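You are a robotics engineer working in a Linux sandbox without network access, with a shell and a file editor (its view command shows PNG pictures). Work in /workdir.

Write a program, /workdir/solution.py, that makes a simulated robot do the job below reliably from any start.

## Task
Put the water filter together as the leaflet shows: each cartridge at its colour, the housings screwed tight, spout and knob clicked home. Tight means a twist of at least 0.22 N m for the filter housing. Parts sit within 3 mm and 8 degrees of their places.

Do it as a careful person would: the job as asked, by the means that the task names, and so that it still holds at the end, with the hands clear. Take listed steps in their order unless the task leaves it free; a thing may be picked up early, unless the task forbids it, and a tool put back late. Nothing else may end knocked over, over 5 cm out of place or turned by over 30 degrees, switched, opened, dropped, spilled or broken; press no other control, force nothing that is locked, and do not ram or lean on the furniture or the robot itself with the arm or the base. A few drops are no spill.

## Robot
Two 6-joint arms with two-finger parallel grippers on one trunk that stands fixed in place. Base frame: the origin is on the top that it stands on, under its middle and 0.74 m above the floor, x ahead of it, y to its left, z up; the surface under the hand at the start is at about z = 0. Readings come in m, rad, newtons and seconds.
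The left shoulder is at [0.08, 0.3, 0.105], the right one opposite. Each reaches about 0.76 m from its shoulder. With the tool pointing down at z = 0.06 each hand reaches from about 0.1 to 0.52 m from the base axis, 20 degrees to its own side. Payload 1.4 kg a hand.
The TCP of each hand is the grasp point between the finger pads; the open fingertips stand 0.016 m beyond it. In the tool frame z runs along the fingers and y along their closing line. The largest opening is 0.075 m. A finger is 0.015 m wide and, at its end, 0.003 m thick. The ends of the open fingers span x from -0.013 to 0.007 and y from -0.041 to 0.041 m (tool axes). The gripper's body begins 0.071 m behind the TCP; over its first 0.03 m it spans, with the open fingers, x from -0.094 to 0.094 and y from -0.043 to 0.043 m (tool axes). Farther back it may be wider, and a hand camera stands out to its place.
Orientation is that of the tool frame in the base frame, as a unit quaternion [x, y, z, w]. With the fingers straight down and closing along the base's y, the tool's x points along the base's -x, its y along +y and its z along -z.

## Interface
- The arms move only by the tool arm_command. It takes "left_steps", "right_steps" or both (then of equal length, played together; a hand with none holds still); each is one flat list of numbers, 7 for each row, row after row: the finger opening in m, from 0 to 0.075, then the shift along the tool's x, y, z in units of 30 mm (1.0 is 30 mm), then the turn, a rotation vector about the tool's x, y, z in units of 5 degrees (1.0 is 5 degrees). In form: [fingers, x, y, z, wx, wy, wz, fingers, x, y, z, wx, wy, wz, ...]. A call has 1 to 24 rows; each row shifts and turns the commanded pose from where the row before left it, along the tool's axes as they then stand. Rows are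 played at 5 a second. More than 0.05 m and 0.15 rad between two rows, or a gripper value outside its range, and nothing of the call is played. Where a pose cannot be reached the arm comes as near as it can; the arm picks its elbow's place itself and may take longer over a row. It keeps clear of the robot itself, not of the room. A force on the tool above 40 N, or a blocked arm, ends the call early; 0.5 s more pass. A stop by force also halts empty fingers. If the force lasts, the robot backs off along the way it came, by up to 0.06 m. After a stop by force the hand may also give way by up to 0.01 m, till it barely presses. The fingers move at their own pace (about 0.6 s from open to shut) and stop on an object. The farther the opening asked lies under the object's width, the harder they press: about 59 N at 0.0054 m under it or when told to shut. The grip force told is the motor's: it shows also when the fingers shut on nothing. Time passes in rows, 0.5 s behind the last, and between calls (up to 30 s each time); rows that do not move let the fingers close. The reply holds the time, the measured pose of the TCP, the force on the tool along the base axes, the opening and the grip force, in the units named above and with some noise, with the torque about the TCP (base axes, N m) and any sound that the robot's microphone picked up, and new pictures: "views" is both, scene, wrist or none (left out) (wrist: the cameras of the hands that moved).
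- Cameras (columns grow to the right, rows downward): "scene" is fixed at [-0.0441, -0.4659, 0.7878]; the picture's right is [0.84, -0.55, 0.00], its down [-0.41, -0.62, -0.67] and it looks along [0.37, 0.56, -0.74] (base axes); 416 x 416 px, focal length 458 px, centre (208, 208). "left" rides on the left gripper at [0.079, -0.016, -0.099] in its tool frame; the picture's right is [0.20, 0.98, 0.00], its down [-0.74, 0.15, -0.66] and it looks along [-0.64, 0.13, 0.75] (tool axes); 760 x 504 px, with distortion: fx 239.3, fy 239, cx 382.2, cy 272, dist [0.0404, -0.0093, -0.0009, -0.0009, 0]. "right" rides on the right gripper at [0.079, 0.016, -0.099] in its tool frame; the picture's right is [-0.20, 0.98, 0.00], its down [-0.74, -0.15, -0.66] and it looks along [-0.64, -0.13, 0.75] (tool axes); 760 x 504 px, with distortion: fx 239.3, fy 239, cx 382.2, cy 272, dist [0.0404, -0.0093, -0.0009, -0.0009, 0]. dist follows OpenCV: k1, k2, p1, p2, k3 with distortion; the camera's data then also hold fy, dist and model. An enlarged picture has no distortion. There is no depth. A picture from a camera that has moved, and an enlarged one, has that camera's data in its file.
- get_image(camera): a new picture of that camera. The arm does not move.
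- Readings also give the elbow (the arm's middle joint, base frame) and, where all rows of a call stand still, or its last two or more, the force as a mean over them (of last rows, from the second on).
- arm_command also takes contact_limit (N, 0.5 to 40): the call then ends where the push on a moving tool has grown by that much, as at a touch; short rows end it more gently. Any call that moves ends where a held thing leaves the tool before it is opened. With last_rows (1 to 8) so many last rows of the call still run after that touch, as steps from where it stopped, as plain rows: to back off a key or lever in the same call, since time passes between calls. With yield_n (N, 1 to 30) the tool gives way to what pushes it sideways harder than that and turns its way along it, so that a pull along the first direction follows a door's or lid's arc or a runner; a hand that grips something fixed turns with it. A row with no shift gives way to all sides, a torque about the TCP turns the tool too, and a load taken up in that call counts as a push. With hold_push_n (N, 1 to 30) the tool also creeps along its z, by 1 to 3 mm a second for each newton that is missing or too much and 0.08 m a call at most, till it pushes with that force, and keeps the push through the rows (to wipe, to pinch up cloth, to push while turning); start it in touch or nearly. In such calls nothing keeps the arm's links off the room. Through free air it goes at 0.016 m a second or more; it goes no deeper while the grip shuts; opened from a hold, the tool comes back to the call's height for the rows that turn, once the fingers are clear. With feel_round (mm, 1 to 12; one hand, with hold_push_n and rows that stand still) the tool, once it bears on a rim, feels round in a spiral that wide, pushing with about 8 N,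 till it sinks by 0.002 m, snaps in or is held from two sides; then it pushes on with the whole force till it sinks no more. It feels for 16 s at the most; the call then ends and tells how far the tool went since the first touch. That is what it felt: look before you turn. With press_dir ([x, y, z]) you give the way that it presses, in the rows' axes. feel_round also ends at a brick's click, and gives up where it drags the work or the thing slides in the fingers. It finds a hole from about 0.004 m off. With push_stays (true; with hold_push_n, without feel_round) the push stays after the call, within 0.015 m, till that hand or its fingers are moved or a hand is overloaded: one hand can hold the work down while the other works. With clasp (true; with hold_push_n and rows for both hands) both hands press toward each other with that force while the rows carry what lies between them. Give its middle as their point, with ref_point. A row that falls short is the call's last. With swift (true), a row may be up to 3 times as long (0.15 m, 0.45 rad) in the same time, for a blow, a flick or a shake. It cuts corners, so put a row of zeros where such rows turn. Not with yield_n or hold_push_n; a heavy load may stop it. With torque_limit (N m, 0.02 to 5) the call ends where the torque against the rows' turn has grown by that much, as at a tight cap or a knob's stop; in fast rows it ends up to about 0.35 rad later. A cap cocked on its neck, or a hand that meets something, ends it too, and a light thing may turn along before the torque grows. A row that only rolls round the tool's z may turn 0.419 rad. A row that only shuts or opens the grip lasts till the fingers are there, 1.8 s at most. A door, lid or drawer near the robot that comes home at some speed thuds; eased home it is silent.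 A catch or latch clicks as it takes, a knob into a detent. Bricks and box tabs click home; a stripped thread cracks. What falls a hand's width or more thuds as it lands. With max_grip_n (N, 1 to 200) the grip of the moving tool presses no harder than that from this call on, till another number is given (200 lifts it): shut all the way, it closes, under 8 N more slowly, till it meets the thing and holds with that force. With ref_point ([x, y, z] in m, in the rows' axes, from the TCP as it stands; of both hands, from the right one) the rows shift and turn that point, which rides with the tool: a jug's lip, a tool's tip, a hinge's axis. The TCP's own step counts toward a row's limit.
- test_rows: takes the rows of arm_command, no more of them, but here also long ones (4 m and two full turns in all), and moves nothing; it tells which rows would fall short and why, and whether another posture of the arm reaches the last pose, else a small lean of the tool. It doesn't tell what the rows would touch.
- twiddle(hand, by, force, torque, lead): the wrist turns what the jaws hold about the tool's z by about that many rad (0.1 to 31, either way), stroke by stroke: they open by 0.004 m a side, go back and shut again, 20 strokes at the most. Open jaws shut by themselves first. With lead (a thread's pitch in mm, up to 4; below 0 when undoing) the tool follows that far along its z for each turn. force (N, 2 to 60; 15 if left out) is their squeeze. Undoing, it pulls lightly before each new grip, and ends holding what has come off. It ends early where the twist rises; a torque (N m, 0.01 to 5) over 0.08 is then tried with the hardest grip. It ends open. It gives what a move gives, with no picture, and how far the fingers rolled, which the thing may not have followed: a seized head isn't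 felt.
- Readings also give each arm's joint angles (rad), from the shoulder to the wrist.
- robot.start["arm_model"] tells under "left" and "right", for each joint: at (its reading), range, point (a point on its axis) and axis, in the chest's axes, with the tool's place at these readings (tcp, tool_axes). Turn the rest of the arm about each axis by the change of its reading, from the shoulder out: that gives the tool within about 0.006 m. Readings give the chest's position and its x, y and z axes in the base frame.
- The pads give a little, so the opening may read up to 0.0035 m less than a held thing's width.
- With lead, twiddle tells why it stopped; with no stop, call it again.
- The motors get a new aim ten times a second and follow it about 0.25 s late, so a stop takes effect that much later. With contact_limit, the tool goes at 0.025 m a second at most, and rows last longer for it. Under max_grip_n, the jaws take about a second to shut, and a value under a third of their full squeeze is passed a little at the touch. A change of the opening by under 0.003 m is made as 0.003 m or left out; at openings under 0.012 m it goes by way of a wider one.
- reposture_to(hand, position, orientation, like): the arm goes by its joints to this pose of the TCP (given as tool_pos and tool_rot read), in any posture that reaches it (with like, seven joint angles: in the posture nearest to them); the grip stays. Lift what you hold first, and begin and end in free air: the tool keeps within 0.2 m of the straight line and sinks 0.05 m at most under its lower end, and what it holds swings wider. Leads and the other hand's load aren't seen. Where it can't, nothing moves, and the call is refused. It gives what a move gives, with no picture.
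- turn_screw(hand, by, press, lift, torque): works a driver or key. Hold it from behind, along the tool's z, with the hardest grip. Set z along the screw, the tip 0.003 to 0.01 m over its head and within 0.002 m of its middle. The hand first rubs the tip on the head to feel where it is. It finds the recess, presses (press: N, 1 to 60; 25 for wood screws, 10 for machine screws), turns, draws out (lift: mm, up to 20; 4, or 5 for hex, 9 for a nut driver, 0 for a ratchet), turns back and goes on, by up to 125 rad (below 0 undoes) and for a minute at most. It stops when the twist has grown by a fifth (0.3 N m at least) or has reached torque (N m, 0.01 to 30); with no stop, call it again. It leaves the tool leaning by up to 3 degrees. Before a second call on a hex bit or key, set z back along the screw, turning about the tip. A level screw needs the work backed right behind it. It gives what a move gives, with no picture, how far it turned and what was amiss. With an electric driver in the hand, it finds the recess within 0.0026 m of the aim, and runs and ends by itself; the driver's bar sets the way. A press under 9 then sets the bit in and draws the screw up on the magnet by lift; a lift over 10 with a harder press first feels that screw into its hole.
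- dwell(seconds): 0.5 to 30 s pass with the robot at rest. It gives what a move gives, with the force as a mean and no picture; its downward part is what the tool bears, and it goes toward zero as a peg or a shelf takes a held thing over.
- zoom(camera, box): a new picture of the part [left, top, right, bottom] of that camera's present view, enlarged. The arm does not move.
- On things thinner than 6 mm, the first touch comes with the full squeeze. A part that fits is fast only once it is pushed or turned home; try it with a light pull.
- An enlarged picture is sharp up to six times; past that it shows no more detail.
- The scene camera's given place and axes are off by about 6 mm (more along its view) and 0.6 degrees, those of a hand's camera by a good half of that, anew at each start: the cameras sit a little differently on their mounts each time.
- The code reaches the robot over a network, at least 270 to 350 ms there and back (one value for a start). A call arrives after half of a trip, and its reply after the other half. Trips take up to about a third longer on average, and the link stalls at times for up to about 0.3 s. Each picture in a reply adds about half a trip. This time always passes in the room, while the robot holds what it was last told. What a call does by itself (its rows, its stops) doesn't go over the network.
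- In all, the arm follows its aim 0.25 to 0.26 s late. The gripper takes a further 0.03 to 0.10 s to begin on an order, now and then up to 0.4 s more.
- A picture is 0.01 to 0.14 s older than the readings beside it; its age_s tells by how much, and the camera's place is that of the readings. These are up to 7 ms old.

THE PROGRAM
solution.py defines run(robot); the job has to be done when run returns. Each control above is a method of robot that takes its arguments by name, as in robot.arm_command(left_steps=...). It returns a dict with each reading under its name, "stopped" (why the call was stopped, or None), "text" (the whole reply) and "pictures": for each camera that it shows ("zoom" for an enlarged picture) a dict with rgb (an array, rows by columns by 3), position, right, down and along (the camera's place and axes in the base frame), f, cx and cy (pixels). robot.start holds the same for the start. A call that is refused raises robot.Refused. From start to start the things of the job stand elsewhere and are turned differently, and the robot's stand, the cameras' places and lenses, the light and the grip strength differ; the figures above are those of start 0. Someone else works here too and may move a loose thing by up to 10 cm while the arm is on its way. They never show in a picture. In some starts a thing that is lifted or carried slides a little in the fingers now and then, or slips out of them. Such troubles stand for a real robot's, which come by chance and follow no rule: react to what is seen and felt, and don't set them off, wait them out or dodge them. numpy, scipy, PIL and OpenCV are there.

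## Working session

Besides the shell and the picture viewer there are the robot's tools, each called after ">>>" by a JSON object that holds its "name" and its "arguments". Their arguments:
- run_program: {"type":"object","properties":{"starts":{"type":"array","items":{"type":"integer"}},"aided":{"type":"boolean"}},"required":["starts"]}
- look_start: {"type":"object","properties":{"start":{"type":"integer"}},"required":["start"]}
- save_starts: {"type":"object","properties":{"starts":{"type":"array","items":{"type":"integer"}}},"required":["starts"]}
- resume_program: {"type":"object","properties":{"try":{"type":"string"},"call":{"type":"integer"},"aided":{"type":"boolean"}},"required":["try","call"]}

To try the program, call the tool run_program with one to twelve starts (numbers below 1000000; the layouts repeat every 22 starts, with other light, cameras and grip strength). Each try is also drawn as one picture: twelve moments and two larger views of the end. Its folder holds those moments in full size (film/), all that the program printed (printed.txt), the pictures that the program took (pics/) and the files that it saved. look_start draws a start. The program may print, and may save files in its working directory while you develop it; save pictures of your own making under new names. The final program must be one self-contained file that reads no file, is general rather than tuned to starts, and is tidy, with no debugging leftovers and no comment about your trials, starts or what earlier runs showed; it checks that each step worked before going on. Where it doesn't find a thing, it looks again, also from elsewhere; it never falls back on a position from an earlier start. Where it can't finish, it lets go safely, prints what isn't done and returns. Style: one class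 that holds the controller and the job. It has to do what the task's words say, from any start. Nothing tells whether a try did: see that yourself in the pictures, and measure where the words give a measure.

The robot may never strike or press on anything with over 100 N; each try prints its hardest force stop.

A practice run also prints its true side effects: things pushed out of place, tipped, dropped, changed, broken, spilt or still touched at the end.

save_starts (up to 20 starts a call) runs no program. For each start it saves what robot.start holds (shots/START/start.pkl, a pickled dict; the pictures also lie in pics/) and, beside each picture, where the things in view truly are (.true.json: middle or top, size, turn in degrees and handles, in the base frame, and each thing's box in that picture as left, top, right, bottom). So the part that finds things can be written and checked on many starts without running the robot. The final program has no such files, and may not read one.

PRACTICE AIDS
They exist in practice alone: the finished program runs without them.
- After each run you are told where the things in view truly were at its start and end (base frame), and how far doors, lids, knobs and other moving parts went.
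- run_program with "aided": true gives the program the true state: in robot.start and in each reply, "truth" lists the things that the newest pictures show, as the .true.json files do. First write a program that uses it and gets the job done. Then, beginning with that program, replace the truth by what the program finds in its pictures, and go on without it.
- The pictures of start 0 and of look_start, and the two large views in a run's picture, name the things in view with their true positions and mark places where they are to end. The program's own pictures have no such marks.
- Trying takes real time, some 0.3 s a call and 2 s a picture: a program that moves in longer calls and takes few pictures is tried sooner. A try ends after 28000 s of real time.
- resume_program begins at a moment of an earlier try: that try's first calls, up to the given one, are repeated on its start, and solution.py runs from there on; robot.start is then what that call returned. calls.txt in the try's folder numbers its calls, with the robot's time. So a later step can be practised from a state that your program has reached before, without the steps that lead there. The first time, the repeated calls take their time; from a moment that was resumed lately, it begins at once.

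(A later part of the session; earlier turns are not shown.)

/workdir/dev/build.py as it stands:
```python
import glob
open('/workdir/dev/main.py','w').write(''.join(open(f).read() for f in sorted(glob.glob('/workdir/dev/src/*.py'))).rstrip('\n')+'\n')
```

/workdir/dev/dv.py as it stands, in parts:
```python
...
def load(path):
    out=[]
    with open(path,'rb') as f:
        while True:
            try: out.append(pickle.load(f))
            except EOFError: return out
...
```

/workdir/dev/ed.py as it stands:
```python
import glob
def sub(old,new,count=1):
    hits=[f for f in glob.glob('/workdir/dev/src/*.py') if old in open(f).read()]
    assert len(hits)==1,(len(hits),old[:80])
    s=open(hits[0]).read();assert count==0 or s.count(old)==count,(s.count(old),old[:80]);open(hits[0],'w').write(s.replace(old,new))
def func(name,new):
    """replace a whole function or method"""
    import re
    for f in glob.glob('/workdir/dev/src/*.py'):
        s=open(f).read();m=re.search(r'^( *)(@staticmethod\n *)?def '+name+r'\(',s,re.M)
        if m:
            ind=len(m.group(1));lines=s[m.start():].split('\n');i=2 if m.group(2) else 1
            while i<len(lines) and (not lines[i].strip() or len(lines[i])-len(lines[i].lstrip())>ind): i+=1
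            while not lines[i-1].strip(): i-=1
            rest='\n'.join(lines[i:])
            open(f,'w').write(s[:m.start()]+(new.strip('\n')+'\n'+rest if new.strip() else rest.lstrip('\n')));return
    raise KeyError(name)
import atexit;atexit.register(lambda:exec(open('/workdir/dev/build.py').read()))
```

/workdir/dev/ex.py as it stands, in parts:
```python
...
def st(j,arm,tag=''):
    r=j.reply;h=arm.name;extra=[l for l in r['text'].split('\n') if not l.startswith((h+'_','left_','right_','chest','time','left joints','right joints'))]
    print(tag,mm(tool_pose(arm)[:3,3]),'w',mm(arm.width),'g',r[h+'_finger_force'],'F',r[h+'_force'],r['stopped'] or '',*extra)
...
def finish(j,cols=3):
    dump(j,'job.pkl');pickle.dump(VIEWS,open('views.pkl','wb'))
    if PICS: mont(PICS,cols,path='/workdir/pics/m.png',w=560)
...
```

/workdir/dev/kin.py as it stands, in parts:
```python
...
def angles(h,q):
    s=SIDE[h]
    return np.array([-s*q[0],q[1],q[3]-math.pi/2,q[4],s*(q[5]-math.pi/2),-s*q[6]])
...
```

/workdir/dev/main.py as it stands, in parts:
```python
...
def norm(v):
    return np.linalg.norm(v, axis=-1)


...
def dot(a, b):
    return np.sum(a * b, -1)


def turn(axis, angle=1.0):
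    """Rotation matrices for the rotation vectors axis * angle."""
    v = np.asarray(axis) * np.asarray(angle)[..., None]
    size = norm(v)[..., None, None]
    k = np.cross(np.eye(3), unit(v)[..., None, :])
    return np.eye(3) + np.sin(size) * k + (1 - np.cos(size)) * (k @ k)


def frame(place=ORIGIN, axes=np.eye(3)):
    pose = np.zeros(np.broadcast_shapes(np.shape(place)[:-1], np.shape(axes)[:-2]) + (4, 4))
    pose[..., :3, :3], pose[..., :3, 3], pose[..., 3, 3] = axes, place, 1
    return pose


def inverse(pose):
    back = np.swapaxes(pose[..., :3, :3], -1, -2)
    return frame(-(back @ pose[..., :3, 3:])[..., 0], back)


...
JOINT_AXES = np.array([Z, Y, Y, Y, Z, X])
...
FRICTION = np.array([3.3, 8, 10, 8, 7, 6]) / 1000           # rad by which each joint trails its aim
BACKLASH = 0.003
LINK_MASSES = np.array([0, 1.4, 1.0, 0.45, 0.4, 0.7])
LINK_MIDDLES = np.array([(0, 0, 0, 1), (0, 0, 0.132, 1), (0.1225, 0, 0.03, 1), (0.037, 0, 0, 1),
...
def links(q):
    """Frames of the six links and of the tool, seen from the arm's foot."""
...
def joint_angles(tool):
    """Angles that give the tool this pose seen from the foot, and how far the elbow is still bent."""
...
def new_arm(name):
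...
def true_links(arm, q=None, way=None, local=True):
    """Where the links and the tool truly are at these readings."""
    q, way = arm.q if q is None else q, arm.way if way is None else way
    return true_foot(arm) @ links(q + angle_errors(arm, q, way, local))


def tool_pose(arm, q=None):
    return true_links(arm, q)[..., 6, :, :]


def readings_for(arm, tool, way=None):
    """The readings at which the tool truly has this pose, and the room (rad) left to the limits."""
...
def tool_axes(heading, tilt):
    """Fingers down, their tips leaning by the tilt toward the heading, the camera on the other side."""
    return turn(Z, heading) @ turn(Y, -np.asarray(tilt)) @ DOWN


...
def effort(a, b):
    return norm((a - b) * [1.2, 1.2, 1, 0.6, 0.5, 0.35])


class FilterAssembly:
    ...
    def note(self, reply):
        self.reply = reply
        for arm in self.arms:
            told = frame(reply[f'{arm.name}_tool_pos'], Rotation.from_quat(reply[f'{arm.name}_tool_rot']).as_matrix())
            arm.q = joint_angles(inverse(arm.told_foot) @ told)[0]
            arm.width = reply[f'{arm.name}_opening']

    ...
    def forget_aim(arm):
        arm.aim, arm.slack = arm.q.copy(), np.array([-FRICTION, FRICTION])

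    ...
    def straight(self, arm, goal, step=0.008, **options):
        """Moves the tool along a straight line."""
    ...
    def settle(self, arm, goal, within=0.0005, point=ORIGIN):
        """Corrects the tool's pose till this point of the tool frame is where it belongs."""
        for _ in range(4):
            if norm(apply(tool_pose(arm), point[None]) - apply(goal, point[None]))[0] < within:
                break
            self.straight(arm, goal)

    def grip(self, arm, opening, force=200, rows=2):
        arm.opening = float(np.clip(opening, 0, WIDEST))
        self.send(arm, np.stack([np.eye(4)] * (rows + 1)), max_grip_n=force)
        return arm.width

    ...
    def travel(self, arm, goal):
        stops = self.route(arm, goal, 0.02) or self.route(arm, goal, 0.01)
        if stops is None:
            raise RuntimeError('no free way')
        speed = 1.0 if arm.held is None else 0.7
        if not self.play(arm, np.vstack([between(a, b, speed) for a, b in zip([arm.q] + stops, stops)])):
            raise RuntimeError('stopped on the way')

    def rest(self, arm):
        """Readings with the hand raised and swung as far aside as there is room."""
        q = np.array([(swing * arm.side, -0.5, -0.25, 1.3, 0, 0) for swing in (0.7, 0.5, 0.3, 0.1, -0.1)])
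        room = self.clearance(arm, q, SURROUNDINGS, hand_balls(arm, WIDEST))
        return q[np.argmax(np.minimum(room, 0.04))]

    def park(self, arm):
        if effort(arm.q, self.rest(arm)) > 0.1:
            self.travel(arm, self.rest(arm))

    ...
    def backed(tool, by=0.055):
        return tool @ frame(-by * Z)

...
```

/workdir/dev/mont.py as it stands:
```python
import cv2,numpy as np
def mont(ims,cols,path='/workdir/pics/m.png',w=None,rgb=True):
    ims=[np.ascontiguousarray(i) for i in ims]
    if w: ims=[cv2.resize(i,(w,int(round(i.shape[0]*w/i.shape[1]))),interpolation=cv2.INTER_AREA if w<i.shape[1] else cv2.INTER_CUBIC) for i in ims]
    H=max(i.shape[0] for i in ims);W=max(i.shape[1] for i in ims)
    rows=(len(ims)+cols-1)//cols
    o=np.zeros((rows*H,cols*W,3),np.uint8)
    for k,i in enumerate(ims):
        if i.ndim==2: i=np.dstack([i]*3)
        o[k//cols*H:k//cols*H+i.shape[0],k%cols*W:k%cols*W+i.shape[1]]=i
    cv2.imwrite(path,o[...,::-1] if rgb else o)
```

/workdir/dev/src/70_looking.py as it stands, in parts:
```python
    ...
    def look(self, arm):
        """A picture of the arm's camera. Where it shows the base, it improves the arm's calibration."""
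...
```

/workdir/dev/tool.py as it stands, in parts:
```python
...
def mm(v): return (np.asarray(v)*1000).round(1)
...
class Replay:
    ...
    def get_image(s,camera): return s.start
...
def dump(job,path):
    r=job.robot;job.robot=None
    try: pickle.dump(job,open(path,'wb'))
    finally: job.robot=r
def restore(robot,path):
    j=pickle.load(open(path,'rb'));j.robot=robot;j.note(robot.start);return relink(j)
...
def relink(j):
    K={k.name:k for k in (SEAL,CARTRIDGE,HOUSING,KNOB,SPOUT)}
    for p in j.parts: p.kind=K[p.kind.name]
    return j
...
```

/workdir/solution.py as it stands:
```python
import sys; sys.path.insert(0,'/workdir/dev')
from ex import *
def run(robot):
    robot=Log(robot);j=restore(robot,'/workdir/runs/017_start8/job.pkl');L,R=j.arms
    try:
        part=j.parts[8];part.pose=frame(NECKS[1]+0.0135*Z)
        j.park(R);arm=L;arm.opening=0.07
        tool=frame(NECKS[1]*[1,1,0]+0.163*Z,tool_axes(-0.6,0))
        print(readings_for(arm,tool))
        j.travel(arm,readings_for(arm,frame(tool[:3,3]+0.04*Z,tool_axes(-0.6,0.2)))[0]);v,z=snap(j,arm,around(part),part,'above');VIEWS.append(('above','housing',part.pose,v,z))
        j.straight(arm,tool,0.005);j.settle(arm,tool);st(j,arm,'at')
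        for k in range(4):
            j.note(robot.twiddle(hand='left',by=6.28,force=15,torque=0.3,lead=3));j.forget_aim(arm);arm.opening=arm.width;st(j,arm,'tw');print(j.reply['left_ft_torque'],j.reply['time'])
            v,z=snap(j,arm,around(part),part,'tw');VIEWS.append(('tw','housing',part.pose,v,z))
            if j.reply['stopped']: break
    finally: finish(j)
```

```bash
cd /workdir/dev; cat dv.py d0.py; python3 d0.py ../runs/018_start8 2>&1 | tail -8; cat > /tmp/p.py <<'E'
import sys; sys.path.insert(0,'/workdir/dev')
from ex import *
j=relink(pickle.load(open('/workdir/runs/017_start8/job.pkl','rb')))
R=j.arms[1];print(R.q,R.aim,R.slack,j.rest(R))
j=relink(pickle.load(open('/workdir/runs/018_start8/job.pkl','rb')))
R=j.arms[1];print(R.q,R.aim,R.slack,j.reply['text'])
E
python3 /tmp/p.py
```

```text
import pickle,time,zlib
from kin import *
class Log:
    """records every call and reply"""
    def __init__(s,robot,path='log.pkl'):
        s._r=robot;s._f=open(path,'wb');s.start=robot.start;s.Refused=robot.Refused;s._put('start',{},robot.start)
    def _put(s,n,k,r):
        pickle.dump((n,k,r),s._f);s._f.flush()
    def __getattr__(s,n):
        f=getattr(s._r,n)
        def call(**k):
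            try: r=f(**k)
            except s.Refused as e:
                s._put(n,k,{'refused':str(e)});raise
            s._put(n,k,r);return r
        return call
def load(path):
    out=[]
    with open(path,'rb') as f:
        while True:
            try: out.append(pickle.load(f))
            except EOFError: return out
class Mover:
    def __init__(s,robot):
        s.r=robot;s.last=robot.start;s.open={h:robot.start[h+'_opening'] for h in SIDE}
    def t(s,h): return angles(h,s.last[h+'_joint angles'])
    def pose(s,h): return fk(h,s.t(h))
    def rows(s,h,poses,p0,R0):
        out=[]
        for p,R in poses:
            out.append([s.open[h],*(R0.T@(p-p0)/0.03),*(Rot.from_matrix(R0.T@R).as_rotvec()/math.radians(5))]);p0,R0=p,R
        return out
    def jpath(s,h,t1):
        t0=s.t(h);n=1
        while True:
            ps=[fk(h,t0+(t1-t0)*i/n) for i in range(n+1)]
            if all(np.linalg.norm(a[0]-b[0])<0.04 and Rot.from_matrix(a[1].T@b[1]).magnitude()<0.13 for a,b in zip(ps,ps[1:])): return ps
            n+=1
    def go(s,goals,views='none',settle=2):
        rows={}
        for h,t1 in goals.items():
            ps=s.jpath(h,t1);rows[h]=s.rows(h,ps[1:],*ps[0])
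        n=max(len(r) for r in rows.values())+settle
        for h in rows: rows[h]+=[[s.open[h],0,0,0,0,0,0]]*(n-len(rows[h]))
        for i in range(0,n,24):
            k={h+'_steps':[float(x) for r in rows[h][i:i+24] for x in r] for h in rows}
            s.last=s.r.arm_command(views=views if i+24>=n else 'none',**k)
            if s.last['stopped'] or 'reach' in s.last['text']: print('!!',s.last['stopped'],[l for l in s.last['text'].split('\n') if 'reach' in l])
        return s.last
CAM={'left':np.array([0.079,-0.016,-0.099]),'right':np.array([0.079,0.016,-0.099])}
from tool import *
L=load(sys.argv[1]+'/log.pkl')
pose=lambda r,h:frame(r[h+'_tool_pos'],Rotation.from_quat(r[h+'_tool_rot']).as_matrix())
A={h:pose(L[0][2],h) for h in('left','right')};Q=dict(A)
for i,(n,a,r) in enumerate(L):
    if n=='arm_command' and 'refused' not in r:
        h='left' if 'left_steps' in a else 'right';rows=np.reshape(a[h+'_steps'],(-1,7));B=Q[h]
        for w in rows: S=frame(w[1:4]*.03,turn(w[4:]*math.radians(5)));A[h]=A[h]@S;B=B@S
        Q[h]=pose(r,h)
        print(i,h,mm(step_between(A[h],Q[h])),mm(step_between(B,Q[h])))
1 right [-1.3  1.8 -6.1 -4.6 11.9  2.2] [-1.3  1.8 -6.1 -4.6 11.9  2.2]
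2 right [ -3.3  -3.2   0.7  -4.6  11.4 -10.3] [ -2.8  -4.6   3.4  -0.1  -0.5 -12.6]
[ 1.1311 -0.1508  0.5929 -0.1023 -0.0806  0.0185] [ 1.1393 -0.155   0.6016 -0.0675 -0.0929  0.029 ] [[-0.0036 -0.0042 -0.011  -0.0094 -0.0014 -0.0046]
 [ 0.0074  0.0089  0.0087  0.0181  0.0015  0.0105]] [-0.7  -0.5  -0.25  1.3   0.    0.  ]
[-0.7676 -0.5108 -0.221   1.2967  0.0632 -0.0142] [-0.7676 -0.5108 -0.221   1.2967  0.0632 -0.0142] [[-0.0033 -0.008  -0.01   -0.008  -0.007  -0.006 ]
 [ 0.0033  0.008   0.01    0.008   0.007   0.006 ]] time: 336.6
left_tool_pos: [0.2197, 0.4328, 0.3869]
left_tool_rot: [-0.301, 0.817, 0.168, 0.463]
left_force: [0.9, -0.5, -0.6]
left_ft_torque: [-0.01, 0.0, -0.01]
left_opening: 0.0553
left_finger_force: 0.1
left_joint angles: [-0.688, -0.515, 0.0, 1.316, 1.311, 1.581, 0.012]
left_elbow: [-0.0251, 0.2302, 0.3352]
right_tool_pos: [0.2196, -0.4403, 0.378]
right_tool_rot: [0.308, 0.82, -0.158, 0.456]
right_force: [2.0, 1.2, -2.6]
right_ft_torque: [-0.01, -0.03, -0.06]
right_opening: 0.0716
right_finger_force: 0.1
right_joint angles: [-0.771, -0.511, 0.0, 1.351, 1.297, 1.504, -0.016]
right_elbow: [-0.0179, -0.2238, 0.3351]
right joints allow a turn about the tool's z of: [2.269, -2.269]
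chest position: [-0.0, 0.0, 0.105]
chest axes: [[1.0, 0.0, 0.0], [0.0, 1.0, 0.0], [0.0, 0.0, 1.0]]
```

```bash
cd /workdir/dev; python3 d0.py ../runs/017_start8 2>&1 | grep right | tail -22;  cat > /tmp/p.py <<'E'
import sys; sys.path.insert(0,'/workdir/dev')
from ex import *
L=load('/workdir/runs/017_start8/log.pkl')
for i,(n,a,r) in enumerate(L):
    if n=='arm_command' and i>28: print(i,r['right_force'],r['right_ft_torque'],r.get('right_mean force'),np.array(r['right_joint angles']))
print(L[38][2]['text'])
E
python3 /tmp/p.py
```

```text
18 right [  5.5  -2.2  -9.6 -30.6  19.4  -2. ] [  1.9   3.2  -4.  -16.2  16.5   3.1]
19 right [  4.2  -3.1 -18.2 -51.8  24.8   1.8] [ -1.5  -1.3  -8.5 -21.1   5.4   4. ]
20 right [  1.8  -2.7 -18.  -50.9  25.2   2.8] [-2.5  0.2  0.2  0.9  0.5  0.9]
21 right [  1.2  -5.3  -1.  -10.1   3.1  -5.5] [ -0.2  -1.8  17.3  40.7 -22.3  -8.2]
22 right [  1.9  -5.1  -7.8 -19.4   5.5  -9.3] [ 0.7  0.2 -6.8 -9.3  2.4 -3.8]
25 right [  3.8  -4.1   2.6 -10.8   4.3  -1.8] [ 2.3  2.7 10.4  8.6 -1.2  7.4]
26 right [  3.2  -2.2  -9.5 -29.8  12.   -1. ] [ -0.7   1.8 -12.1 -18.9   7.8   0.8]
27 right [  1.2  -3.9 -19.  -43.1  20.1   4.2] [ -2.1  -2.1  -9.4 -13.3   8.2   5.2]
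30 right [  1.8  -3.7   0.8 -18.   -2.9   0.8] [  1.3   1.6  19.8  25.1 -23.1  -3.2]
31 right [  1.4  -3.7  -1.8 -16.9   3.    1.3] [-0.4  0.1 -2.6  1.1  5.9  0.4]
32 right [  1.5  -6.3 -12.6 -26.8  16.6  -2.7] [  0.   -2.8 -10.7 -10.   13.6  -4.1]
33 right [  3.9  -4.8 -16.2 -31.9  17.4  -7.3] [ 2.3  1.3 -3.6 -5.1  0.7 -4.6]
34 right [ 5.2 -1.9 -2.3 -9.3  0.7 -0.7] [  1.7   3.4  13.7  22.6 -16.6   6.7]
35 right [  4.1  -4.   -4.2 -20.5   5.8  -1. ] [ -1.2  -2.1  -1.9 -11.2   5.1  -0.4]
36 right [  4.3  -3.4  -0.4 -12.9   7.   -0.7] [0.3 0.7 3.8 7.6 1.2 0.3]
37 right [ 3.5 -2.6  2.8 -4.4  2.3  3.1] [-0.7  0.9  3.2  8.5 -4.7  3.8]
38 right [ 4.7 -2.4  6.5  4.3 -3.  -0.8] [ 1.1  0.2  3.7  8.8 -5.2 -3.8]
39 right [ 4.6 -1.4  9.9 14.6 -8.6  1.1] [-0.1  1.   3.4 10.3 -5.6  1.8]
40 right [  4.8  -0.8  13.8  25.3 -12.6   0.6] [ 0.2  0.5  3.9 10.7 -4.1 -0.5]
43 right [  5.2  -0.8   8.   25.3 -12.6   0.6] [ 0.4  0.1 -5.8  0.   0.   0. ]
44 right [  5.4  -0.9   7.9  25.3 -12.6   0.6] [ 0.2 -0.1 -0.1  0.   0.   0. ]
45 right [  6.8   0.5   2.4   8.5 -11.8   5.7] [  1.8   2.1  -4.2 -16.8   0.8   5. ]
30 [0.4, 0.3, 1.7] [-0.1, 0.03, -0.04] None [ 1.126  0.051  0.     1.984 -0.051  1.662  0.007]
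31 [1.5, 4.1, 2.4] [-0.05, -0.05, -0.01] None [ 1.122  0.051  0.     1.998 -0.066  1.653  0.023]
32 [-1.0, -2.4, -2.0] [0.02, 0.02, 0.0] None [ 1.126  0.051  0.     1.997 -0.065  1.658  0.017]
33 [0.9, 0.8, -3.0] [0.05, -0.01, -0.02] None [ 1.126  0.049  0.     1.988 -0.063  1.653  0.014]
34 [1.0, 1.8, 0.2] [0.01, -0.02, -0.01] None [ 1.126  0.049  0.     1.988 -0.059  1.655  0.014]
35 [0.5, 0.5, 0.4] [-0.04, 0.01, -0.02] [0.98, 2.3, 1.01] [ 1.126  0.051  0.     2.004 -0.065  1.655  0.014]
36 [0.6, 1.2, 1.8] [-0.09, 0.07, 0.06] [0.54, 1.11, 1.33] [ 1.126  0.051  0.     2.009 -0.075  1.651  0.016]
37 [0.9, 1.0, 2.2] [-0.09, 0.05, 0.0] [0.74, 0.67, 2.07] [ 1.127  0.051  0.     2.021 -0.096  1.653  0.017]
38 [0.0, 0.2, 2.3] [-0.14, 0.12, 0.01] [0.23, 0.37, 2.98] [ 1.126  0.051  0.     2.032 -0.117  1.653  0.016]
39 [-0.1, 0.3, 3.1] [-0.18, 0.11, -0.02] [0.2, 0.72, 3.37] [ 1.127  0.051  0.     2.042 -0.14   1.653  0.016]
40 [0.2, -1.2, 2.5] [-0.23, 0.12, 0.02] [0.36, -0.19, 3.54] [ 1.127  0.051  0.     2.053 -0.164  1.653  0.016]
43 [0.2, -1.5, 0.1] [0.1, 0.03, 0.03] [0.13, -0.72, 0.22] [ 1.127  0.051  0.     2.053 -0.164  1.653  0.016]
44 [0.3, 0.0, -1.0] [0.07, -0.02, 0.0] [-0.07, -0.06, 0.22] [ 1.126  0.051  0.     2.053 -0.164  1.651  0.016]
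45 [2.2, 2.9, 0.5] [0.03, -0.03, 0.02] None [ 1.131 -0.15   0.     2.161 -0.099  1.651  0.019]
time: 315.5
left_tool_pos: [0.22, 0.4329, 0.3868]
left_tool_rot: [-0.301, 0.817, 0.168, 0.463]
left_force: [0.8, -1.2, -1.0]
left_mean force: [0.77, 0.05, -0.66]
left_ft_torque: [-0.01, -0.03, 0.03]
left_opening: 0.0553
left_finger_force: 0.1
left_joint angles: [-0.688, -0.515, 0.0, 1.316, 1.311, 1.581, 0.012]
left_elbow: [-0.0248, 0.2301, 0.3353]
right_tool_pos: [0.2786, 0.1286, 0.169]
right_tool_rot: [-0.418, 0.718, 0.271, 0.485]
right_force: [0.0, 0.2, 2.3]
right_mean force: [0.23, 0.37, 2.98]
right_ft_torque: [-0.14, 0.12, 0.01]
right_opening: 0.0526
right_finger_force: 27.5
right_joint angles: [1.126, 0.051, 0.0, 2.032, -0.117, 1.653, 0.016]
right_elbow: [0.0742, -0.2697, 0.3691]
right joints allow a turn about the tool's z of: [2.094, -2.094]
chest position: [-0.0, 0.0, 0.105]
chest axes: [[1.0, 0.0, 0.0], [0.0, 1.0, 0.0], [0.0, 0.0, 1.0]]
```

```bash
cd /workdir/dev; cat > d3.py <<'E'
from tool import *
from scipy.optimize import least_squares
runs=sys.argv[1:]
L=[]
for k,r in enumerate(runs): L+=load(f'/workdir/runs/{r}/log.pkl')[(k>0):]
pose=lambda r,h:frame(r[h+'_tool_pos'],Rotation.from_quat(r[h+'_tool_rot']).as_matrix())
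for h in('left','right'):
    arm=new_arm(h);F=inverse(arm.told_foot);A=F@pose(L[0][2],h);D=[];way=np.zeros(6);qa=joint_angles(A)[0]
    for i,(n,a,r) in enumerate(L):
        if n=='arm_command' and 'refused' not in r and h+'_steps' in a:
            for w in np.reshape(a[h+'_steps'],(-1,7)):
                A=A@frame(w[1:4]*.03,turn(w[4:]*math.radians(5)));q1=joint_angles(A)[0];way=np.clip(way+(q1-qa)/FRICTION,-1,1);qa=q1
            q=joint_angles(F@pose(r,h))[0]
            fr=links(q);ax=(fr[:6,:3,:3]@JOINT_AXES[:,:,None])[...,0];tau=dot(ax,np.cross(fr[6,:3,3]-fr[:6,:3,3],r[h+'_force'])+r[h+'_ft_torque'])
            D.append((A.copy(),q,way.copy(),r[h+'_finger_force']>5,tau))
            print(i,h[0],mm(qa-q),way.round(1),'tau',(-tau).round(2),int(r[h+'_finger_force']),r['stopped'] or '')
            if r['stopped']: A=F@pose(r,h)
    pickle.dump(D,open(f'/tmp/D{h}.pkl','wb'))
E
python3 d3.py 010_start8 015_start8 016_start8 017_start8 018_start8 | grep ' r '
```

```text
4 r [  1.3 -12.6   0.7  -9.8  -0.7  -0. ] [-0. -1.  0. -1.  0. -0.] tau [ 0.04  0.19  0.78  0.64  0.04 -0.02] 0 
5 r [  9.5  -1.5   4.1  -8.7 -10.5   4.3] [-1. -1.  1. -1. -1. -1.] tau [-0.    0.45  1.17  0.83  0.01  0.02] 0 
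21 r [ 4.7  8.   9.9 -8.9  8.4  4. ] [ 1.  1.  1. -1.  1.  1.] tau [ 0.01  0.02 -0.73 -0.7   0.08  0.05] 0 
23 r [  3.4   0.1   6.7 -10.8 -10.3  -3.1] [ 1. -1.  1. -1. -1. -1.] tau [-0.01  0.23  0.79  0.47  0.01  0.05] 0 
25 r [  5.4  11.5  -9.4   5.5 -14.4   7.4] [ 1.  1. -1.  1. -1.  1.] tau [ 0.46 -0.36 -0.66 -0.4   0.04  0.08] 0 
27 r [-13.2  -2.1   8.1  -5.1  17.1 -16.1] [-1. -1.  1. -1.  1. -1.] tau [ 0.02  0.28  1.03  0.54 -0.18 -0.02] 0 
29 r [ 5.4 -5.4  4.6  6.  -7.8  8. ] [ 1. -1.  1.  1. -1.  1.] tau [ 0.42  0.15  0.81  0.63  0.22 -0.09] 0 
31 r [ -6.5   9.7 -14.1 -13.5   7.8  -7. ] [-1.  1. -1. -1.  1. -1.] tau [-0.29 -0.38 -1.05 -0.7  -0.04  0.02] 0 
33 r [ -7.2  -5.7  -5.6   7.3   5.  -13.8] [ 1. -1. -1.  1. -1. -1.] tau [ 0.31 -0.55 -0.49  0.14  0.29  0.05] 0 
35 r [-11.4   6.3 -12.3 -11.    6.8   3.6] [-1.  1. -1. -1. -1.  1.] tau [-0.22 -0.42 -1.37 -0.97 -0.2  -0.11] 0 
36 r [ -0.7   8.3 -13.   -8.8  -1.4   2.6] [-1.  1. -1. -1. -1.  1.] tau [-0.51 -0.09 -0.94 -0.92 -0.38 -0.1 ] 0 
135 r [ 3.8  0.8  3.9  0.9  8.6 -9.9] [ 1.  1.  1. -1.  1. -1.] tau [0.6  0.26 1.01 0.51 0.17 0.06] 0 
137 r [ 0.5  5.9 10.1 -6.6 -0.2 -0.5] [ 1.  1.  1. -1. -1.  1.] tau [0.49 0.4  0.48 0.08 0.08 0.02] 0 
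138 r [  2.7   4.9  12.5 -13.4  -5.7   3. ] [ 1.  1.  1. -1. -1.  1.] tau [0.52 0.5  0.8  0.26 0.08 0.02] 0 
139 r [ 4.  -5.4  7.8 -8.7 -3.8  1.3] [ 1.  -0.4  1.  -1.  -1.   1. ] tau [0.65 0.15 0.51 0.28 0.25 0.07] 0 
140 r [  4.4  -2.5 -10.5   3.7   7.   -4.4] [ 1.  -0.3 -1.   1.   1.  -1. ] tau [ 0.44 -0.22  0.12  0.16  0.33  0.05] 0 
141 r [ 3.5  4.8  8.8 -5.2 -2.4  3.1] [ 1.   0.9  1.  -1.  -0.7  0.9] tau [ 0.07  0.24  0.29  0.1  -0.01 -0.01] 0 
142 r [ 1.2  3.5  8.4  7.2  8.1 -0.5] [1.  0.7 1.  0.5 0.8 1. ] tau [0.17 0.5  1.04 0.5  0.02 0.08] 0 
143 r [ 0.8  2.3  9.2  5.   5.1 -1.2] [1.  0.7 1.  0.5 0.8 1. ] tau [0.31 0.08 0.22 0.1  0.15 0.02] 27 
144 r [  3.7 -11.  -17.3   3.1   5.1   6.6] [ 0.6 -1.  -1.   1.   1.   1. ] tau [-0.05 -0.71 -0.99 -0.29  0.14  0.03] 27 
147 r [  5.1   3.5 -18.8  -0.7  -2.9   3.9] [ 1.  1. -1.  1. -1.  1.] tau [ 0.01 -0.92 -2.31 -1.41 -0.03  0.  ] 27 
148 r [  2.5   6.8 -20.8   1.5   2.    3.2] [ 1.  1. -1.  1. -1.  1.] tau [ 0.32 -1.09 -1.91 -1.23  0.07  0.1 ] 27 
151 r [  7.6 -19.4  10.1 -25.3  -9.3  -1. ] [ 1. -1.  1. -1. -1. -1.] tau [-0.06  0.57  1.29  0.78 -0.1  -0.03] 27 
152 r [  5.7 -21.5  -4.7 -29.5  -9.7   2.8] [ 1.  -1.  -0.6 -1.  -1.   0.8] tau [ 0.23 -0.78 -0.26  0.04  0.02  0.05] 27 
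153 r [ -0.6 -18.2  -7.5 -29.6  -4.9   0.3] [-1.  -1.  -1.  -1.  -1.   0.9] tau [ 0.02 -0.56 -0.1   0.09 -0.02  0.05] 27 
154 r [ -3.2   9.6  -6.  -12.8   6.3  -1. ] [-1.   1.  -0.5 -1.   0.9  0.1] tau [-0.2  -0.23 -0.66 -0.45 -0.05 -0.05] 27 
155 r [ -3.6   5.  -20.8  -2.8  10.8  -1.2] [-1.   1.  -1.   1.   1.   0.1] tau [ 0.08 -0.76 -1.57 -0.96  0.01 -0.05] 27 
158 r [  3.7   3.9  15.4 -29.2  -3.7   2.4] [ 1.   1.   1.  -1.  -1.   0.9] tau [-0.1   0.52  0.63  0.29 -0.03 -0.03] 27 
159 r [ -0.1 -17.    5.  -18.4  -0.6   2. ] [-1.  -1.   1.  -1.   0.6  0.9] tau [-0.22 -0.37  0.18  0.16 -0.14 -0.01] 27 
160 r [ -0.6 -18.5 -18.7  -8.6  -5.8   2.1] [-1.  -1.  -1.   1.  -0.8  0.9] tau [-0.01 -0.97 -0.48 -0.06 -0.06 -0.05] 28 
163 r [ -3.7   4.3   9.8 -26.8   4.5   9.5] [-1.  1.  1. -1.  1.  1.] tau [0.15 0.65 0.74 0.3  0.09 0.02] 27 
164 r [ -2.9   2.2   3.4 -20.2   1.1   4.7] [-1.   0.7  1.  -1.   1.   1. ] tau [-0.25  0.79  1.9   1.05 -0.07  0.03] 27 
165 r [  1.3  -3.2 -21.9  -5.1  -2.4  -2.8] [ 1.   0.3 -1.   1.  -0.6 -1. ] tau [ 0.1  -0.73 -1.39 -0.75  0.03 -0.01] 27 
166 r [  3.5 -16.1 -18.7  -0.2   0.5  -2.3] [ 1.  -1.  -1.   1.   0.4 -1. ] tau [ 0.23 -1.42 -1.09 -0.41  0.06 -0.01] 27 
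167 r [ 4.5 -8.1  5.7 -4.3 -4.5  5.6] [ 1.   0.   1.   1.  -0.1  0.3] tau [ 0.04 -0.04  0.5   0.34  0.01  0.01] 27 
168 r [  3.8  -5.    4.7 -18.9  -3.4   5.4] [ 1.   0.5  1.  -1.  -0.1  0.3] tau [0.12 0.1  0.27 0.13 0.05 0.01] 27 
169 r [  5.1  -1.6  11.8 -23.2  -6.6   2.1] [ 1.   1.   1.  -1.  -0.1  0.3] tau [-0.07  0.63  0.96  0.44 -0.07  0.01] 26 
170 r [  3.4   3.4  11.6 -18.3  -8.3   3.4] [ 1.   1.   1.  -1.  -0.1  0.3] tau [0.17 0.83 1.14 0.52 0.06 0.02] 27 
171 r [  4.3   7.7  13.8 -14.6  -5.3   3.2] [ 1.   1.   1.  -1.  -0.2  0.3] tau [-0.05  0.87  0.89  0.32 -0.03 -0.03] 27 
172 r [ 3.4 11.6 13.7 -6.7 -5.8  4.1] [ 1.   1.   1.  -1.  -0.2  0.3] tau [-0.09  1.21  1.23  0.46 -0.01 -0.02] 27 
173 r [ 3.4 16.8 14.8 -1.6 -5.7  3.1] [ 1.   1.   1.  -1.  -0.2  0.3] tau [0.33 0.96 0.66 0.13 0.12 0.06] 27 
176 r [ 4.4  9.5 -1.5 22.1 -6.7  3.5] [ 0.9  0.  -0.7  1.  -0.2  0.3] tau [ 0.38  0.2  -0.13 -0.06  0.1  -0.02] 27 
177 r [ 5.1  9.4 -1.8 22.5 -7.3  3.7] [ 0.9  0.  -0.7  1.  -0.2  0.3] tau [ 0.13 -0.4  -0.35 -0.12  0.03 -0.01] 0 
178 r [  9.1  -8.1   4.1  19.2 -13.8  12.7] [ 1. -1.  1.  1. -1.  1.] tau [ 0.27 -0.07  0.88  0.58  0.07  0.04] 0 
181 r [ -5.1  -3.7 -19.3  24.3  -5.4  -3.5] [-1. -1. -1.  1. -1. -1.] tau [ 0.01 -0.38 -0.29 -0.03  0.   -0.01] 0 
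182 r [  6.7  -3.1 -11.9  11.9  -4.9  -0.9] [-1. -1. -1.  1. -1. -1.] tau [-0.41 -0.64 -0.83 -0.34 -0.31 -0.14] 0 
```

```bash
cd /workdir/dev; cat > /tmp/e.py <<'E'
import sys; sys.path.insert(0,'/workdir/dev')
from ed import *
func('play','''
    def play(self, arm, path, load=None, **options):
        """Moves through these readings, aiming ahead of them by the friction of each joint.

        A load (force and torque at the TCP) is what the tool is to press with at the end of the way.
        """
        lag, way, aims = np.clip(arm.aim - arm.q, *arm.slack), arm.way, [arm.aim]
        start = arm.q
        for step, q in zip(np.diff(np.vstack([start, path]), axis=0), path):
            lag, way = np.clip(lag + 10 * step, *arm.slack), np.clip(way + step / BACKLASH, -1, 1)
            aims.append(q + lag)
        ran = self.send(arm, np.array(aims[1:] + aims[-1:]), **options)
        arrived = ran and effort(arm.q, path[-1]) < 0.08
        arm.way = way if arrived and len(path) > 3 else np.clip(arm.way + (arm.q - start) / BACKLASH, -1, 1)
        if arrived and load is None:
            for side, sign in enumerate((-1, 1)):
                slid = (lag == arm.slack[side]) & (sign * (arm.q - start) > 0.0015)
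                change = slid * (np.clip(arm.aim - arm.q, -4 * FRICTION, 4 * FRICTION) - lag)
                arm.slack[side] += change
                arm.slack[1 - side] += change / 2
            drift = 0.15 * arm.slack.mean(0) * (arm.held is None)
            arm.aim, arm.slack = arm.aim - drift, np.sort(arm.slack - drift, axis=0)
        return arrived
''')
func('send','''
    def send(self, arm, aims, **options):
        """Takes the commanded pose through those of these joint angles. Tells whether all rows ran."""
        tools = links(np.vstack([arm.aim, aims]))[:, 6]
        steps = inverse(tools[:-1]) @ tools[1:]
        rows = np.c_[np.full(len(steps), arm.opening), steps[:, :3, 3] / 0.03,
                     Rotation.from_matrix(steps[:, :3, :3]).as_rotvec(degrees=True) / 5]
        for batch in np.array_split(rows, math.ceil(len(rows) / 24)):
            self.note(self.robot.arm_command(views='none', **{f'{arm.name}_steps': batch.ravel().tolist()}, **options))
            if self.reply['stopped'] or 'out of reach' in self.reply['text']:
                self.forget_aim(arm)
                return False
        arm.aim = aims[-1]
        return True
''')
sub("self.send(arm, np.stack([np.eye(4)] * (rows + 1)), max_grip_n=force)","self.send(arm, np.tile(arm.aim, (rows, 1)), max_grip_n=force)")
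sub("BACKLASH = 0.003\n","STIFFNESS = np.array([80, 80, 80, 10, 10, 10])              # N m per rad\nBACKLASH = 0.003\n")
E
python3 /tmp/e.py; cat >> ex.py <<'E'
def jac(arm,q=None):
    fr=true_links(arm,q);ax=(fr[:6,:3,:3]@JOINT_AXES[:,:,None])[...,0]
    return np.hstack([np.cross(ax,fr[6,:3,3]-fr[:6,:3,3]),ax])
E
cd ..; python3 - <<'E'
s=open('solution.py').read()
s=s.replace("    try:\n","    for a in j.arms: j.forget_aim(a)\n    try:\n",1)
open('solution.py','w').write(s)
E
```

```text
(no output)
```

>>> {"name": "resume_program", "arguments": {"try": "017_start8", "call": 180}}

```text
start 8: the program ran to its end; ended at 385 s after 13 calls; force stops 0; side effects: purifier housing2 is still touched; picture: runs/019_start8/film.png
truly, at the start (base frame, m): housing seal middle [0.415, 0.29, 0.021], turned -90.0 degrees; sediment cartridge middle [0.216, 0.329, 0.055], turned 89.0 degrees; housing seal middle [0.415, 0.198, 0.021], turned -90.0 degrees; carbon cartridge middle [0.342, 0.396, 0.055], turned 93.0 degrees; housing seal middle [0.415, 0.106, 0.021], turned -90.0 degrees; ceramic cartridge middle [0.219, 0.428, 0.055], turned 101.0 degrees; filter housing middle [0.245, -0.13, 0.066], turned -90.0 degrees; filter housing middle [0.245, -0.22, 0.066], turned -90.0 degrees; filter housing middle [0.34, -0.175, 0.066], turned -90.0 degrees; filter spout middle [0.43, -0.098, 0.087], turned -90.0 degrees; flow knob middle [0.501, 0.069, 0.021], turned 6.0 degrees; grey filter board middle [0.355, 0.095, 0.014], turned -90.0 degrees; water filter base middle [0.28, 0.095, 0.046], turned -90.0 degrees; leaflet middle [0.643, 0.167, 0.133], turned -87.0 degrees
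truly, at the end (base frame, m): sediment cartridge middle [0.216, 0.329, 0.055], turned 89.0 degrees; housing seal middle [0.28, 0.132, 0.048], turned -89.0 degrees; carbon cartridge middle [0.28, 0.133, 0.107], turned 44.0 degrees; housing seal middle [0.415, 0.106, 0.021], turned -90.0 degrees; ceramic cartridge middle [0.219, 0.428, 0.055], turned 100.0 degrees; filter housing middle [0.245, -0.13, 0.066], turned -90.0 degrees; filter housing middle [0.245, -0.22, 0.066], turned -90.0 degrees; filter housing middle [0.28, 0.133, 0.114], turned 160.0 degrees; filter spout middle [0.43, -0.099, 0.087], turned -90.0 degrees; flow knob middle [0.501, 0.069, 0.021], turned 6.0 degrees; water filter base middle [0.28, 0.095, 0.046], turned -90.0 degrees; grey filter board middle [0.355, 0.095, 0.014], turned -90.0 degrees; leaflet middle [0.643, 0.167, 0.133], turned -87.0 degrees
(array([-0.6282,  0.169 , -0.0877,  1.4667, -0.0425, -0.0583]), np.float64(0.06917276121008697))
at [  0.   38.1 163.6] w 70.3 g 0.0 F [-0.4, -0.8, 1.1] 
tw [  2.3  38.5 159.9] w 53.4 g 17.6 F [1.4, -1.4, 0.3] the arm has no room for the strokes fingers rolled: 1.972 strokes: 5 stopped: the arm has no room for the strokes
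[-0.14, -0.04, 0.08] 383.8
```

```bash
cd /workdir/dev; cat > /tmp/p.py <<'E'
import sys; sys.path.insert(0,'/workdir/dev')
from ex import *
a=new_arm('left');a.errors*=0
psi=np.radians(np.arange(-180,180,5))
for r in (0.2,0.25,0.28,0.31,0.34,0.37,0.39):
    out=[]
    for th in (0,5,10,15,20,30,40):
        T=frame(a.foot[:3,3]+r*X+0.16*Z,turn(Z,psi)@tool_axes(0,math.radians(th)))
        q,room=readings_for(a,T);ok=room>0.06
        out.append(f'{th}:{5*ok.sum():3d}{"" if ok[36] else "*"}')
    print(r,*out)
E
python3 /tmp/p.py
```

```text
0.2 0:145 5:165 10:165 15:165 20:155 30:145 40:135
0.25 0:245 5:195 10:185 15:175 20:175 30:165 40:155
0.28 0:210* 5:205 10:185 15:175 20:175 30:165 40:155
0.31 0: 90* 5:185 10:175 15:175 20:175 30:165 40:155
0.34 0: 10* 5:125 10:155 15:165 20:165 30:165 40:155
0.37 0:  0* 5:  0* 10:125 15:145 20:155 30:155 40:155
0.39 0:  0* 5:  0* 10: 85 15:135 20:145 30:155 40:155
```

```bash
cd /workdir && cat >> dev/ex.py <<'E'
def tr(j,name,near=None):
    r=j.robot.get_image(camera='scene')
    for t in r.get('truth',[]):
        if name in t['name'] and (near is None or norm(np.array(t['centre'][:2])-near)<0.03): print('   TRUE',{k:v for k,v in t.items() if k not in('size','box')})
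def twist(j,arm):
    J=jac(arm);w=np.linalg.solve(J,STIFFNESS*(arm.aim-arm.q));return w
E
cat > solution.py <<'E'
import sys; sys.path.insert(0,'/workdir/dev')
from ex import *
def run(robot):
    robot=Log(robot);j=restore(robot,'/workdir/runs/017_start8/job.pkl');L,R=j.arms
    for a in j.arms: j.forget_aim(a)
    try:
        part=j.parts[8];part.pose=frame(NECKS[1]+0.0135*Z)
        j.park(R);arm=L;arm.opening=0.068
        T=lambda psi,z:frame(NECKS[1]*[1,1,0]+z*Z,turn(Z,-0.62+psi)@tool_axes(0,0.17))@frame((-0.001,0,0))
        z=0.162
        j.travel(arm,readings_for(arm,j.backed(T(1.05,z),0.04))[0]);j.look(arm)
        j.straight(arm,T(1.05,z),0.005);j.settle(arm,T(1.05,z));st(j,arm,'at')
        for k in range(12):
            j.grip(arm,0,10,4)
            out=[]
            for a,b in ((1.05,0.35),(0.35,-0.35),(-0.35,-1.05)):
                psi=np.linspace(a,b,7)[1:];path=readings_for(arm,T(psi,z),np.sign(readings_for(arm,T(b,z))[0]-arm.q))[0]
                j.play(arm,path,load=0);out.append((j.reply['left_ft_torque'][2],round(twist(j,arm)[5],2),mm(tool_pose(arm)[:3,3]-T(b,z)[:3,3]).tolist()))
            print(k,out,j.reply['left_finger_force'],j.reply['stopped'] or '');tr(j,'filter housing',(0.28,0.133))
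            if abs(out[-1][0])>0.25: break
            z-=0.0008
            j.grip(arm,0.066,200,2);j.play(arm,readings_for(arm,T(np.linspace(-1.05,1.05,17)[1:],z))[0]);j.settle(arm,T(1.05,z),0.001)
    finally: finish(j)
E
```

```text
(no output)
```

>>> {"name": "resume_program", "arguments": {"try": "017_start8", "call": 180, "aided": true}}

```text
start 8: the program crashed; ended at 341 s after 3 calls; force stops 0; side effects: none; picture: runs/020_start8/film.png
truly, at the start (base frame, m): housing seal middle [0.415, 0.29, 0.021], turned -90.0 degrees; sediment cartridge middle [0.216, 0.329, 0.055], turned 89.0 degrees; housing seal middle [0.415, 0.198, 0.021], turned -90.0 degrees; carbon cartridge middle [0.342, 0.396, 0.055], turned 93.0 degrees; housing seal middle [0.415, 0.106, 0.021], turned -90.0 degrees; ceramic cartridge middle [0.219, 0.428, 0.055], turned 101.0 degrees; filter housing middle [0.245, -0.13, 0.066], turned -90.0 degrees; filter housing middle [0.245, -0.22, 0.066], turned -90.0 degrees; filter housing middle [0.34, -0.175, 0.066], turned -90.0 degrees; filter spout middle [0.43, -0.098, 0.087], turned -90.0 degrees; flow knob middle [0.501, 0.069, 0.021], turned 6.0 degrees; grey filter board middle [0.355, 0.095, 0.014], turned -90.0 degrees; water filter base middle [0.28, 0.095, 0.046], turned -90.0 degrees; leaflet middle [0.643, 0.167, 0.133], turned -87.0 degrees
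truly, at the end (base frame, m): housing seal middle [0.416, 0.289, 0.021], turned -88.0 degrees; sediment cartridge middle [0.216, 0.329, 0.055], turned 89.0 degrees; housing seal middle [0.28, 0.132, 0.048], turned -89.0 degrees; carbon cartridge middle [0.28, 0.133, 0.107], turned 44.0 degrees; housing seal middle [0.415, 0.106, 0.021], turned -90.0 degrees; ceramic cartridge middle [0.219, 0.428, 0.055], turned 100.0 degrees; filter housing middle [0.245, -0.13, 0.066], turned -90.0 degrees; filter housing middle [0.28, 0.133, 0.115], turned -90.0 degrees; filter spout middle [0.43, -0.099, 0.087], turned -90.0 degrees; flow knob middle [0.501, 0.069, 0.021], turned 6.0 degrees; water filter base middle [0.28, 0.095, 0.046], turned -90.0 degrees; grey filter board middle [0.355, 0.095, 0.014], turned -90.0 degrees; leaflet middle [0.643, 0.167, 0.133], turned -87.0 degrees
Traceback (most recent call last):
  File "solution.py", line 11, in run
    j.travel(arm,readings_for(arm,j.backed(T(1.05,z),0.04))[0]);j.look(arm)
    ~~~~~~~~^^^^^^^^^^^^^^^^^^^^^^^^^^^^^^^^^^^^^^^^^^^^^^^^^^^
  File "/workdir/dev/main.py", line 791, in travel
    raise RuntimeError('stopped on the way')
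RuntimeError: stopped on the way
```

```bash
cd /workdir/dev; cat > /tmp/p.py <<'E'
import sys; sys.path.insert(0,'/workdir/dev')
from ex import *
j=relink(pickle.load(open('/workdir/runs/020_start8/job.pkl','rb')))
arm=j.arms[0];print(arm.q,arm.aim,[l for l in j.reply['text'].split('\n') if not l.startswith(('left_','right_'))])
T=lambda psi,z:frame(NECKS[1]*[1,1,0]+z*Z,turn(Z,-0.62+psi)@tool_axes(0,0.17))@frame((-0.001,0,0))
for b in (0,0.02,0.04):print(readings_for(arm,j.backed(T(1.05,.162),b)),readings_for(arm,j.backed(T(0,.162),b))[1],readings_for(arm,j.backed(T(-1.05,.162),b))[1])
E
python3 /tmp/p.py
```

```text
[-0.5426 -0.0095 -0.1037  1.5246  0.104  -1.015 ] [-0.5426 -0.0095 -0.1037  1.5246  0.104  -1.015 ] ['time: 341.1', 'left hand out of reach, approached as far as the arm can: row 17 (row 17: joint 4 at its end (1 is at the shoulder); short by 0.011 m and 0.035 rad)', "left joints allow a turn about the tool's z of: [0.524, -1.047]", 'chest position: [-0.0, 0.0, 0.105]', 'chest axes: [[1.0, 0.0, 0.0], [0.0, 1.0, 0.0], [0.0, 0.0, 1.0]]']
(array([-0.5888,  0.0095,  0.0735,  1.3763,  0.1061, -1.0385]), np.float64(0.15956621071116284)) 0.24538406856806172 0.16787374129433452
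(array([-0.5987,  0.0182, -0.0152,  1.458 ,  0.1069, -1.0485]), np.float64(0.07792102024554293)) 0.1653012692090956 0.08620030658407485
(array([-0.6087,  0.0335, -0.1122,  1.5415,  0.1077, -1.0586]), np.float64(-0.005614570514929085)) 0.0834848772549428 0.0026491571732982777
```

```bash
cd /workdir && sed -i 's/tool_axes(0,0.17)/tool_axes(0,0.24)/; s/z),0.04)/z),0.035)/' solution.py
```

```text
(no output)
```

>>> {"name": "resume_program", "arguments": {"try": "017_start8", "call": 180, "aided": true}}

```text
start 8: the program ran to its end; ended at 523 s after 98 calls; force stops 0; side effects: purifier housing2 is still touched; picture: runs/021_start8/film.png
truly, at the start (base frame, m): housing seal middle [0.415, 0.29, 0.021], turned -90.0 degrees; sediment cartridge middle [0.216, 0.329, 0.055], turned 89.0 degrees; housing seal middle [0.415, 0.198, 0.021], turned -90.0 degrees; carbon cartridge middle [0.342, 0.396, 0.055], turned 93.0 degrees; housing seal middle [0.415, 0.106, 0.021], turned -90.0 degrees; ceramic cartridge middle [0.219, 0.428, 0.055], turned 101.0 degrees; filter housing middle [0.245, -0.13, 0.066], turned -90.0 degrees; filter housing middle [0.245, -0.22, 0.066], turned -90.0 degrees; filter housing middle [0.34, -0.175, 0.066], turned -90.0 degrees; filter spout middle [0.43, -0.098, 0.087], turned -90.0 degrees; flow knob middle [0.501, 0.069, 0.021], turned 6.0 degrees; grey filter board middle [0.355, 0.095, 0.014], turned -90.0 degrees; water filter base middle [0.28, 0.095, 0.046], turned -90.0 degrees; leaflet middle [0.643, 0.167, 0.133], turned -87.0 degrees
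truly, at the end (base frame, m): housing seal middle [0.416, 0.289, 0.021], turned -88.0 degrees; sediment cartridge middle [0.216, 0.329, 0.055], turned 89.0 degrees; housing seal middle [0.28, 0.132, 0.048], turned -90.0 degrees; carbon cartridge middle [0.28, 0.133, 0.107], turned 44.0 degrees; housing seal middle [0.415, 0.106, 0.021], turned -90.0 degrees; ceramic cartridge middle [0.219, 0.428, 0.055], turned 100.0 degrees; filter housing middle [0.245, -0.13, 0.066], turned -90.0 degrees; filter housing middle [0.28, 0.133, 0.106], turned -99.0 degrees; filter spout middle [0.43, -0.099, 0.087], turned -90.0 degrees; flow knob middle [0.501, 0.069, 0.021], turned 6.0 degrees; water filter base middle [0.28, 0.095, 0.046], turned -90.0 degrees; grey filter board middle [0.355, 0.095, 0.014], turned -90.0 degrees; leaflet middle [0.643, 0.167, 0.133], turned -87.0 degrees
 'filter housing', 'centre': [0.28, 0.133, 0.114], 'yaw': 150.0, 'tilt': 0, 'foot_top_z': [0.058, 0.17]}
1 [(0.09, np.float64(-0.11), [-0.8, 0.1, -0.5]), (0.07, np.float64(-0.1), [-0.2, 0.5, -0.9]), (0.08, np.float64(-0.15), [0.5, 0.6, -0.9])] 12.7 
   TRUE {'name': 'filter housing', 'centre': [0.28, 0.133, 0.113], 'yaw': 30.0, 'tilt': 0, 'foot_top_z': [0.057, 0.169]}
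2 [(0.09, np.float64(-0.21), [1.0, -0.6, -0.7]), (0.06, np.float64(-0.16), [0.8, -1.0, -1.1]), (0.09, np.float64(-0.15), [0.2, -1.3, -1.6])] 14.2 
   TRUE {'name': 'filter housing', 'centre': [0.28, 0.133, 0.112], 'yaw': -89.0, 'tilt': 0, 'foot_top_z': [0.056, 0.168]}
3 [(0.07, np.float64(-0.19), [0.4, -0.9, 0.6]), (0.05, np.float64(-0.16), [0.3, -0.8, 0.2]), (0.08, np.float64(-0.23), [0.3, -0.7, -0.2])] 13.1 
   TRUE {'name': 'filter housing', 'centre': [0.28, 0.133, 0.111], 'yaw': 151.0, 'tilt': 0, 'foot_top_z': [0.055, 0.167]}
4 [(0.09, np.float64(-0.13), [-1.6, 0.7, 1.5]), (0.08, np.float64(-0.16), [-1.1, 1.3, 1.2]), (0.06, np.float64(-0.24), [0.4, 1.6, 0.9])] 10.8 
   TRUE {'name': 'filter housing', 'centre': [0.28, 0.133, 0.11], 'yaw': 32.0, 'tilt': 0, 'foot_top_z': [0.054, 0.166]}
5 [(0.08, np.float64(-0.22), [0.2, -0.2, -0.5]), (0.1, np.float64(-0.22), [0.4, -0.3, -0.9]), (0.04, np.float64(-0.2), [0.3, -0.5, -1.4])] 11.8 
   TRUE {'name': 'filter housing', 'centre': [0.28, 0.133, 0.109], 'yaw': -87.0, 'tilt': 0, 'foot_top_z': [0.053, 0.165]}
6 [(0.07, np.float64(-0.17), [0.2, -0.3, 0.6]), (0.08, np.float64(-0.27), [0.4, -0.4, 0.2]), (0.04, np.float64(-0.25), [0.2, -0.6, -0.3])] 11.7 
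   TRUE {'name': 'filter housing', 'centre': [0.28, 0.133, 0.108], 'yaw': 153.0, 'tilt': 0, 'foot_top_z': [0.052, 0.164]}
7 [(0.05, np.float64(-0.2), [0.4, -0.4, -0.2]), (0.06, np.float64(-0.24), [0.3, -0.3, -0.5]), (0.07, np.float64(-0.26), [0.1, -0.8, -1.0])] 11.9 
   TRUE {'name': 'filter housing', 'centre': [0.28, 0.133, 0.107], 'yaw': 34.0, 'tilt': 0, 'foot_top_z': [0.051, 0.163]}
8 [(0.05, np.float64(-0.17), [-0.1, -0.2, -0.9]), (0.1, np.float64(-0.24), [0.1, -0.2, -1.0]), (0.07, np.float64(-0.26), [0.2, 0.1, -1.5])] 9.4 
   TRUE {'name': 'filter housing', 'centre': [0.28, 0.133, 0.106], 'yaw': -85.0, 'tilt': 0, 'foot_top_z': [0.05, 0.162]}
9 [(0.25, np.float64(-0.33), [-1.8, 0.3, 0.9]), (0.4, np.float64(-0.47), [-1.3, 1.9, 0.5]), (0.4, np.float64(-0.64), [0.5, 3.1, -0.1])] 10.5 
   TRUE {'name': 'filter housing', 'centre': [0.28, 0.133, 0.106], 'yaw': -99.0, 'tilt': 0, 'foot_top_z': [0.05, 0.162]}
```

```bash
cd /workdir && cat > solution.py <<'E'
import sys; sys.path.insert(0,'/workdir/dev')
from ex import *
def run(robot):
    robot=Log(robot);j=restore(robot,'/workdir/runs/021_start8/job.pkl');L,R=j.arms
    try:
        arm=L
        T=lambda psi,z:frame(NECKS[1]*[1,1,0]+z*Z,turn(Z,-0.62+psi)@tool_axes(0,0.24))@frame((-0.001,0,0))
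        z=0.154
        for f in (8,14,20,28,40,200):
            j.grip(arm,0.066,200,2);j.straight(arm,T(0.35,z));j.settle(arm,T(0.35,z),0.001)
            j.grip(arm,0,f,4)
            out=[]
            for a,b in ((0.35,0.2),(0.2,0.05),(0.05,-0.1),(-0.1,-0.25),(-0.25,-0.4)):
                psi=np.linspace(a,b,4)[1:];path=readings_for(arm,T(psi,z),np.sign(readings_for(arm,T(b,z))[0]-arm.q))[0]
                j.play(arm,path,load=0);out.append((j.reply['left_ft_torque'][2],float(round(twist(j,arm)[5],2))))
                ex=[l for l in j.reply['text'].split('\n') if not l.startswith(('left','right','chest','time'))]
                if ex: out.append(ex)
            print(f,out,j.reply['left_finger_force'],j.reply['stopped'] or '');tr(j,'filter housing',(0.28,0.133))
        j.grip(arm,0.066,200,2)
    finally: finish(j)
E
```

```text
(no output)
```

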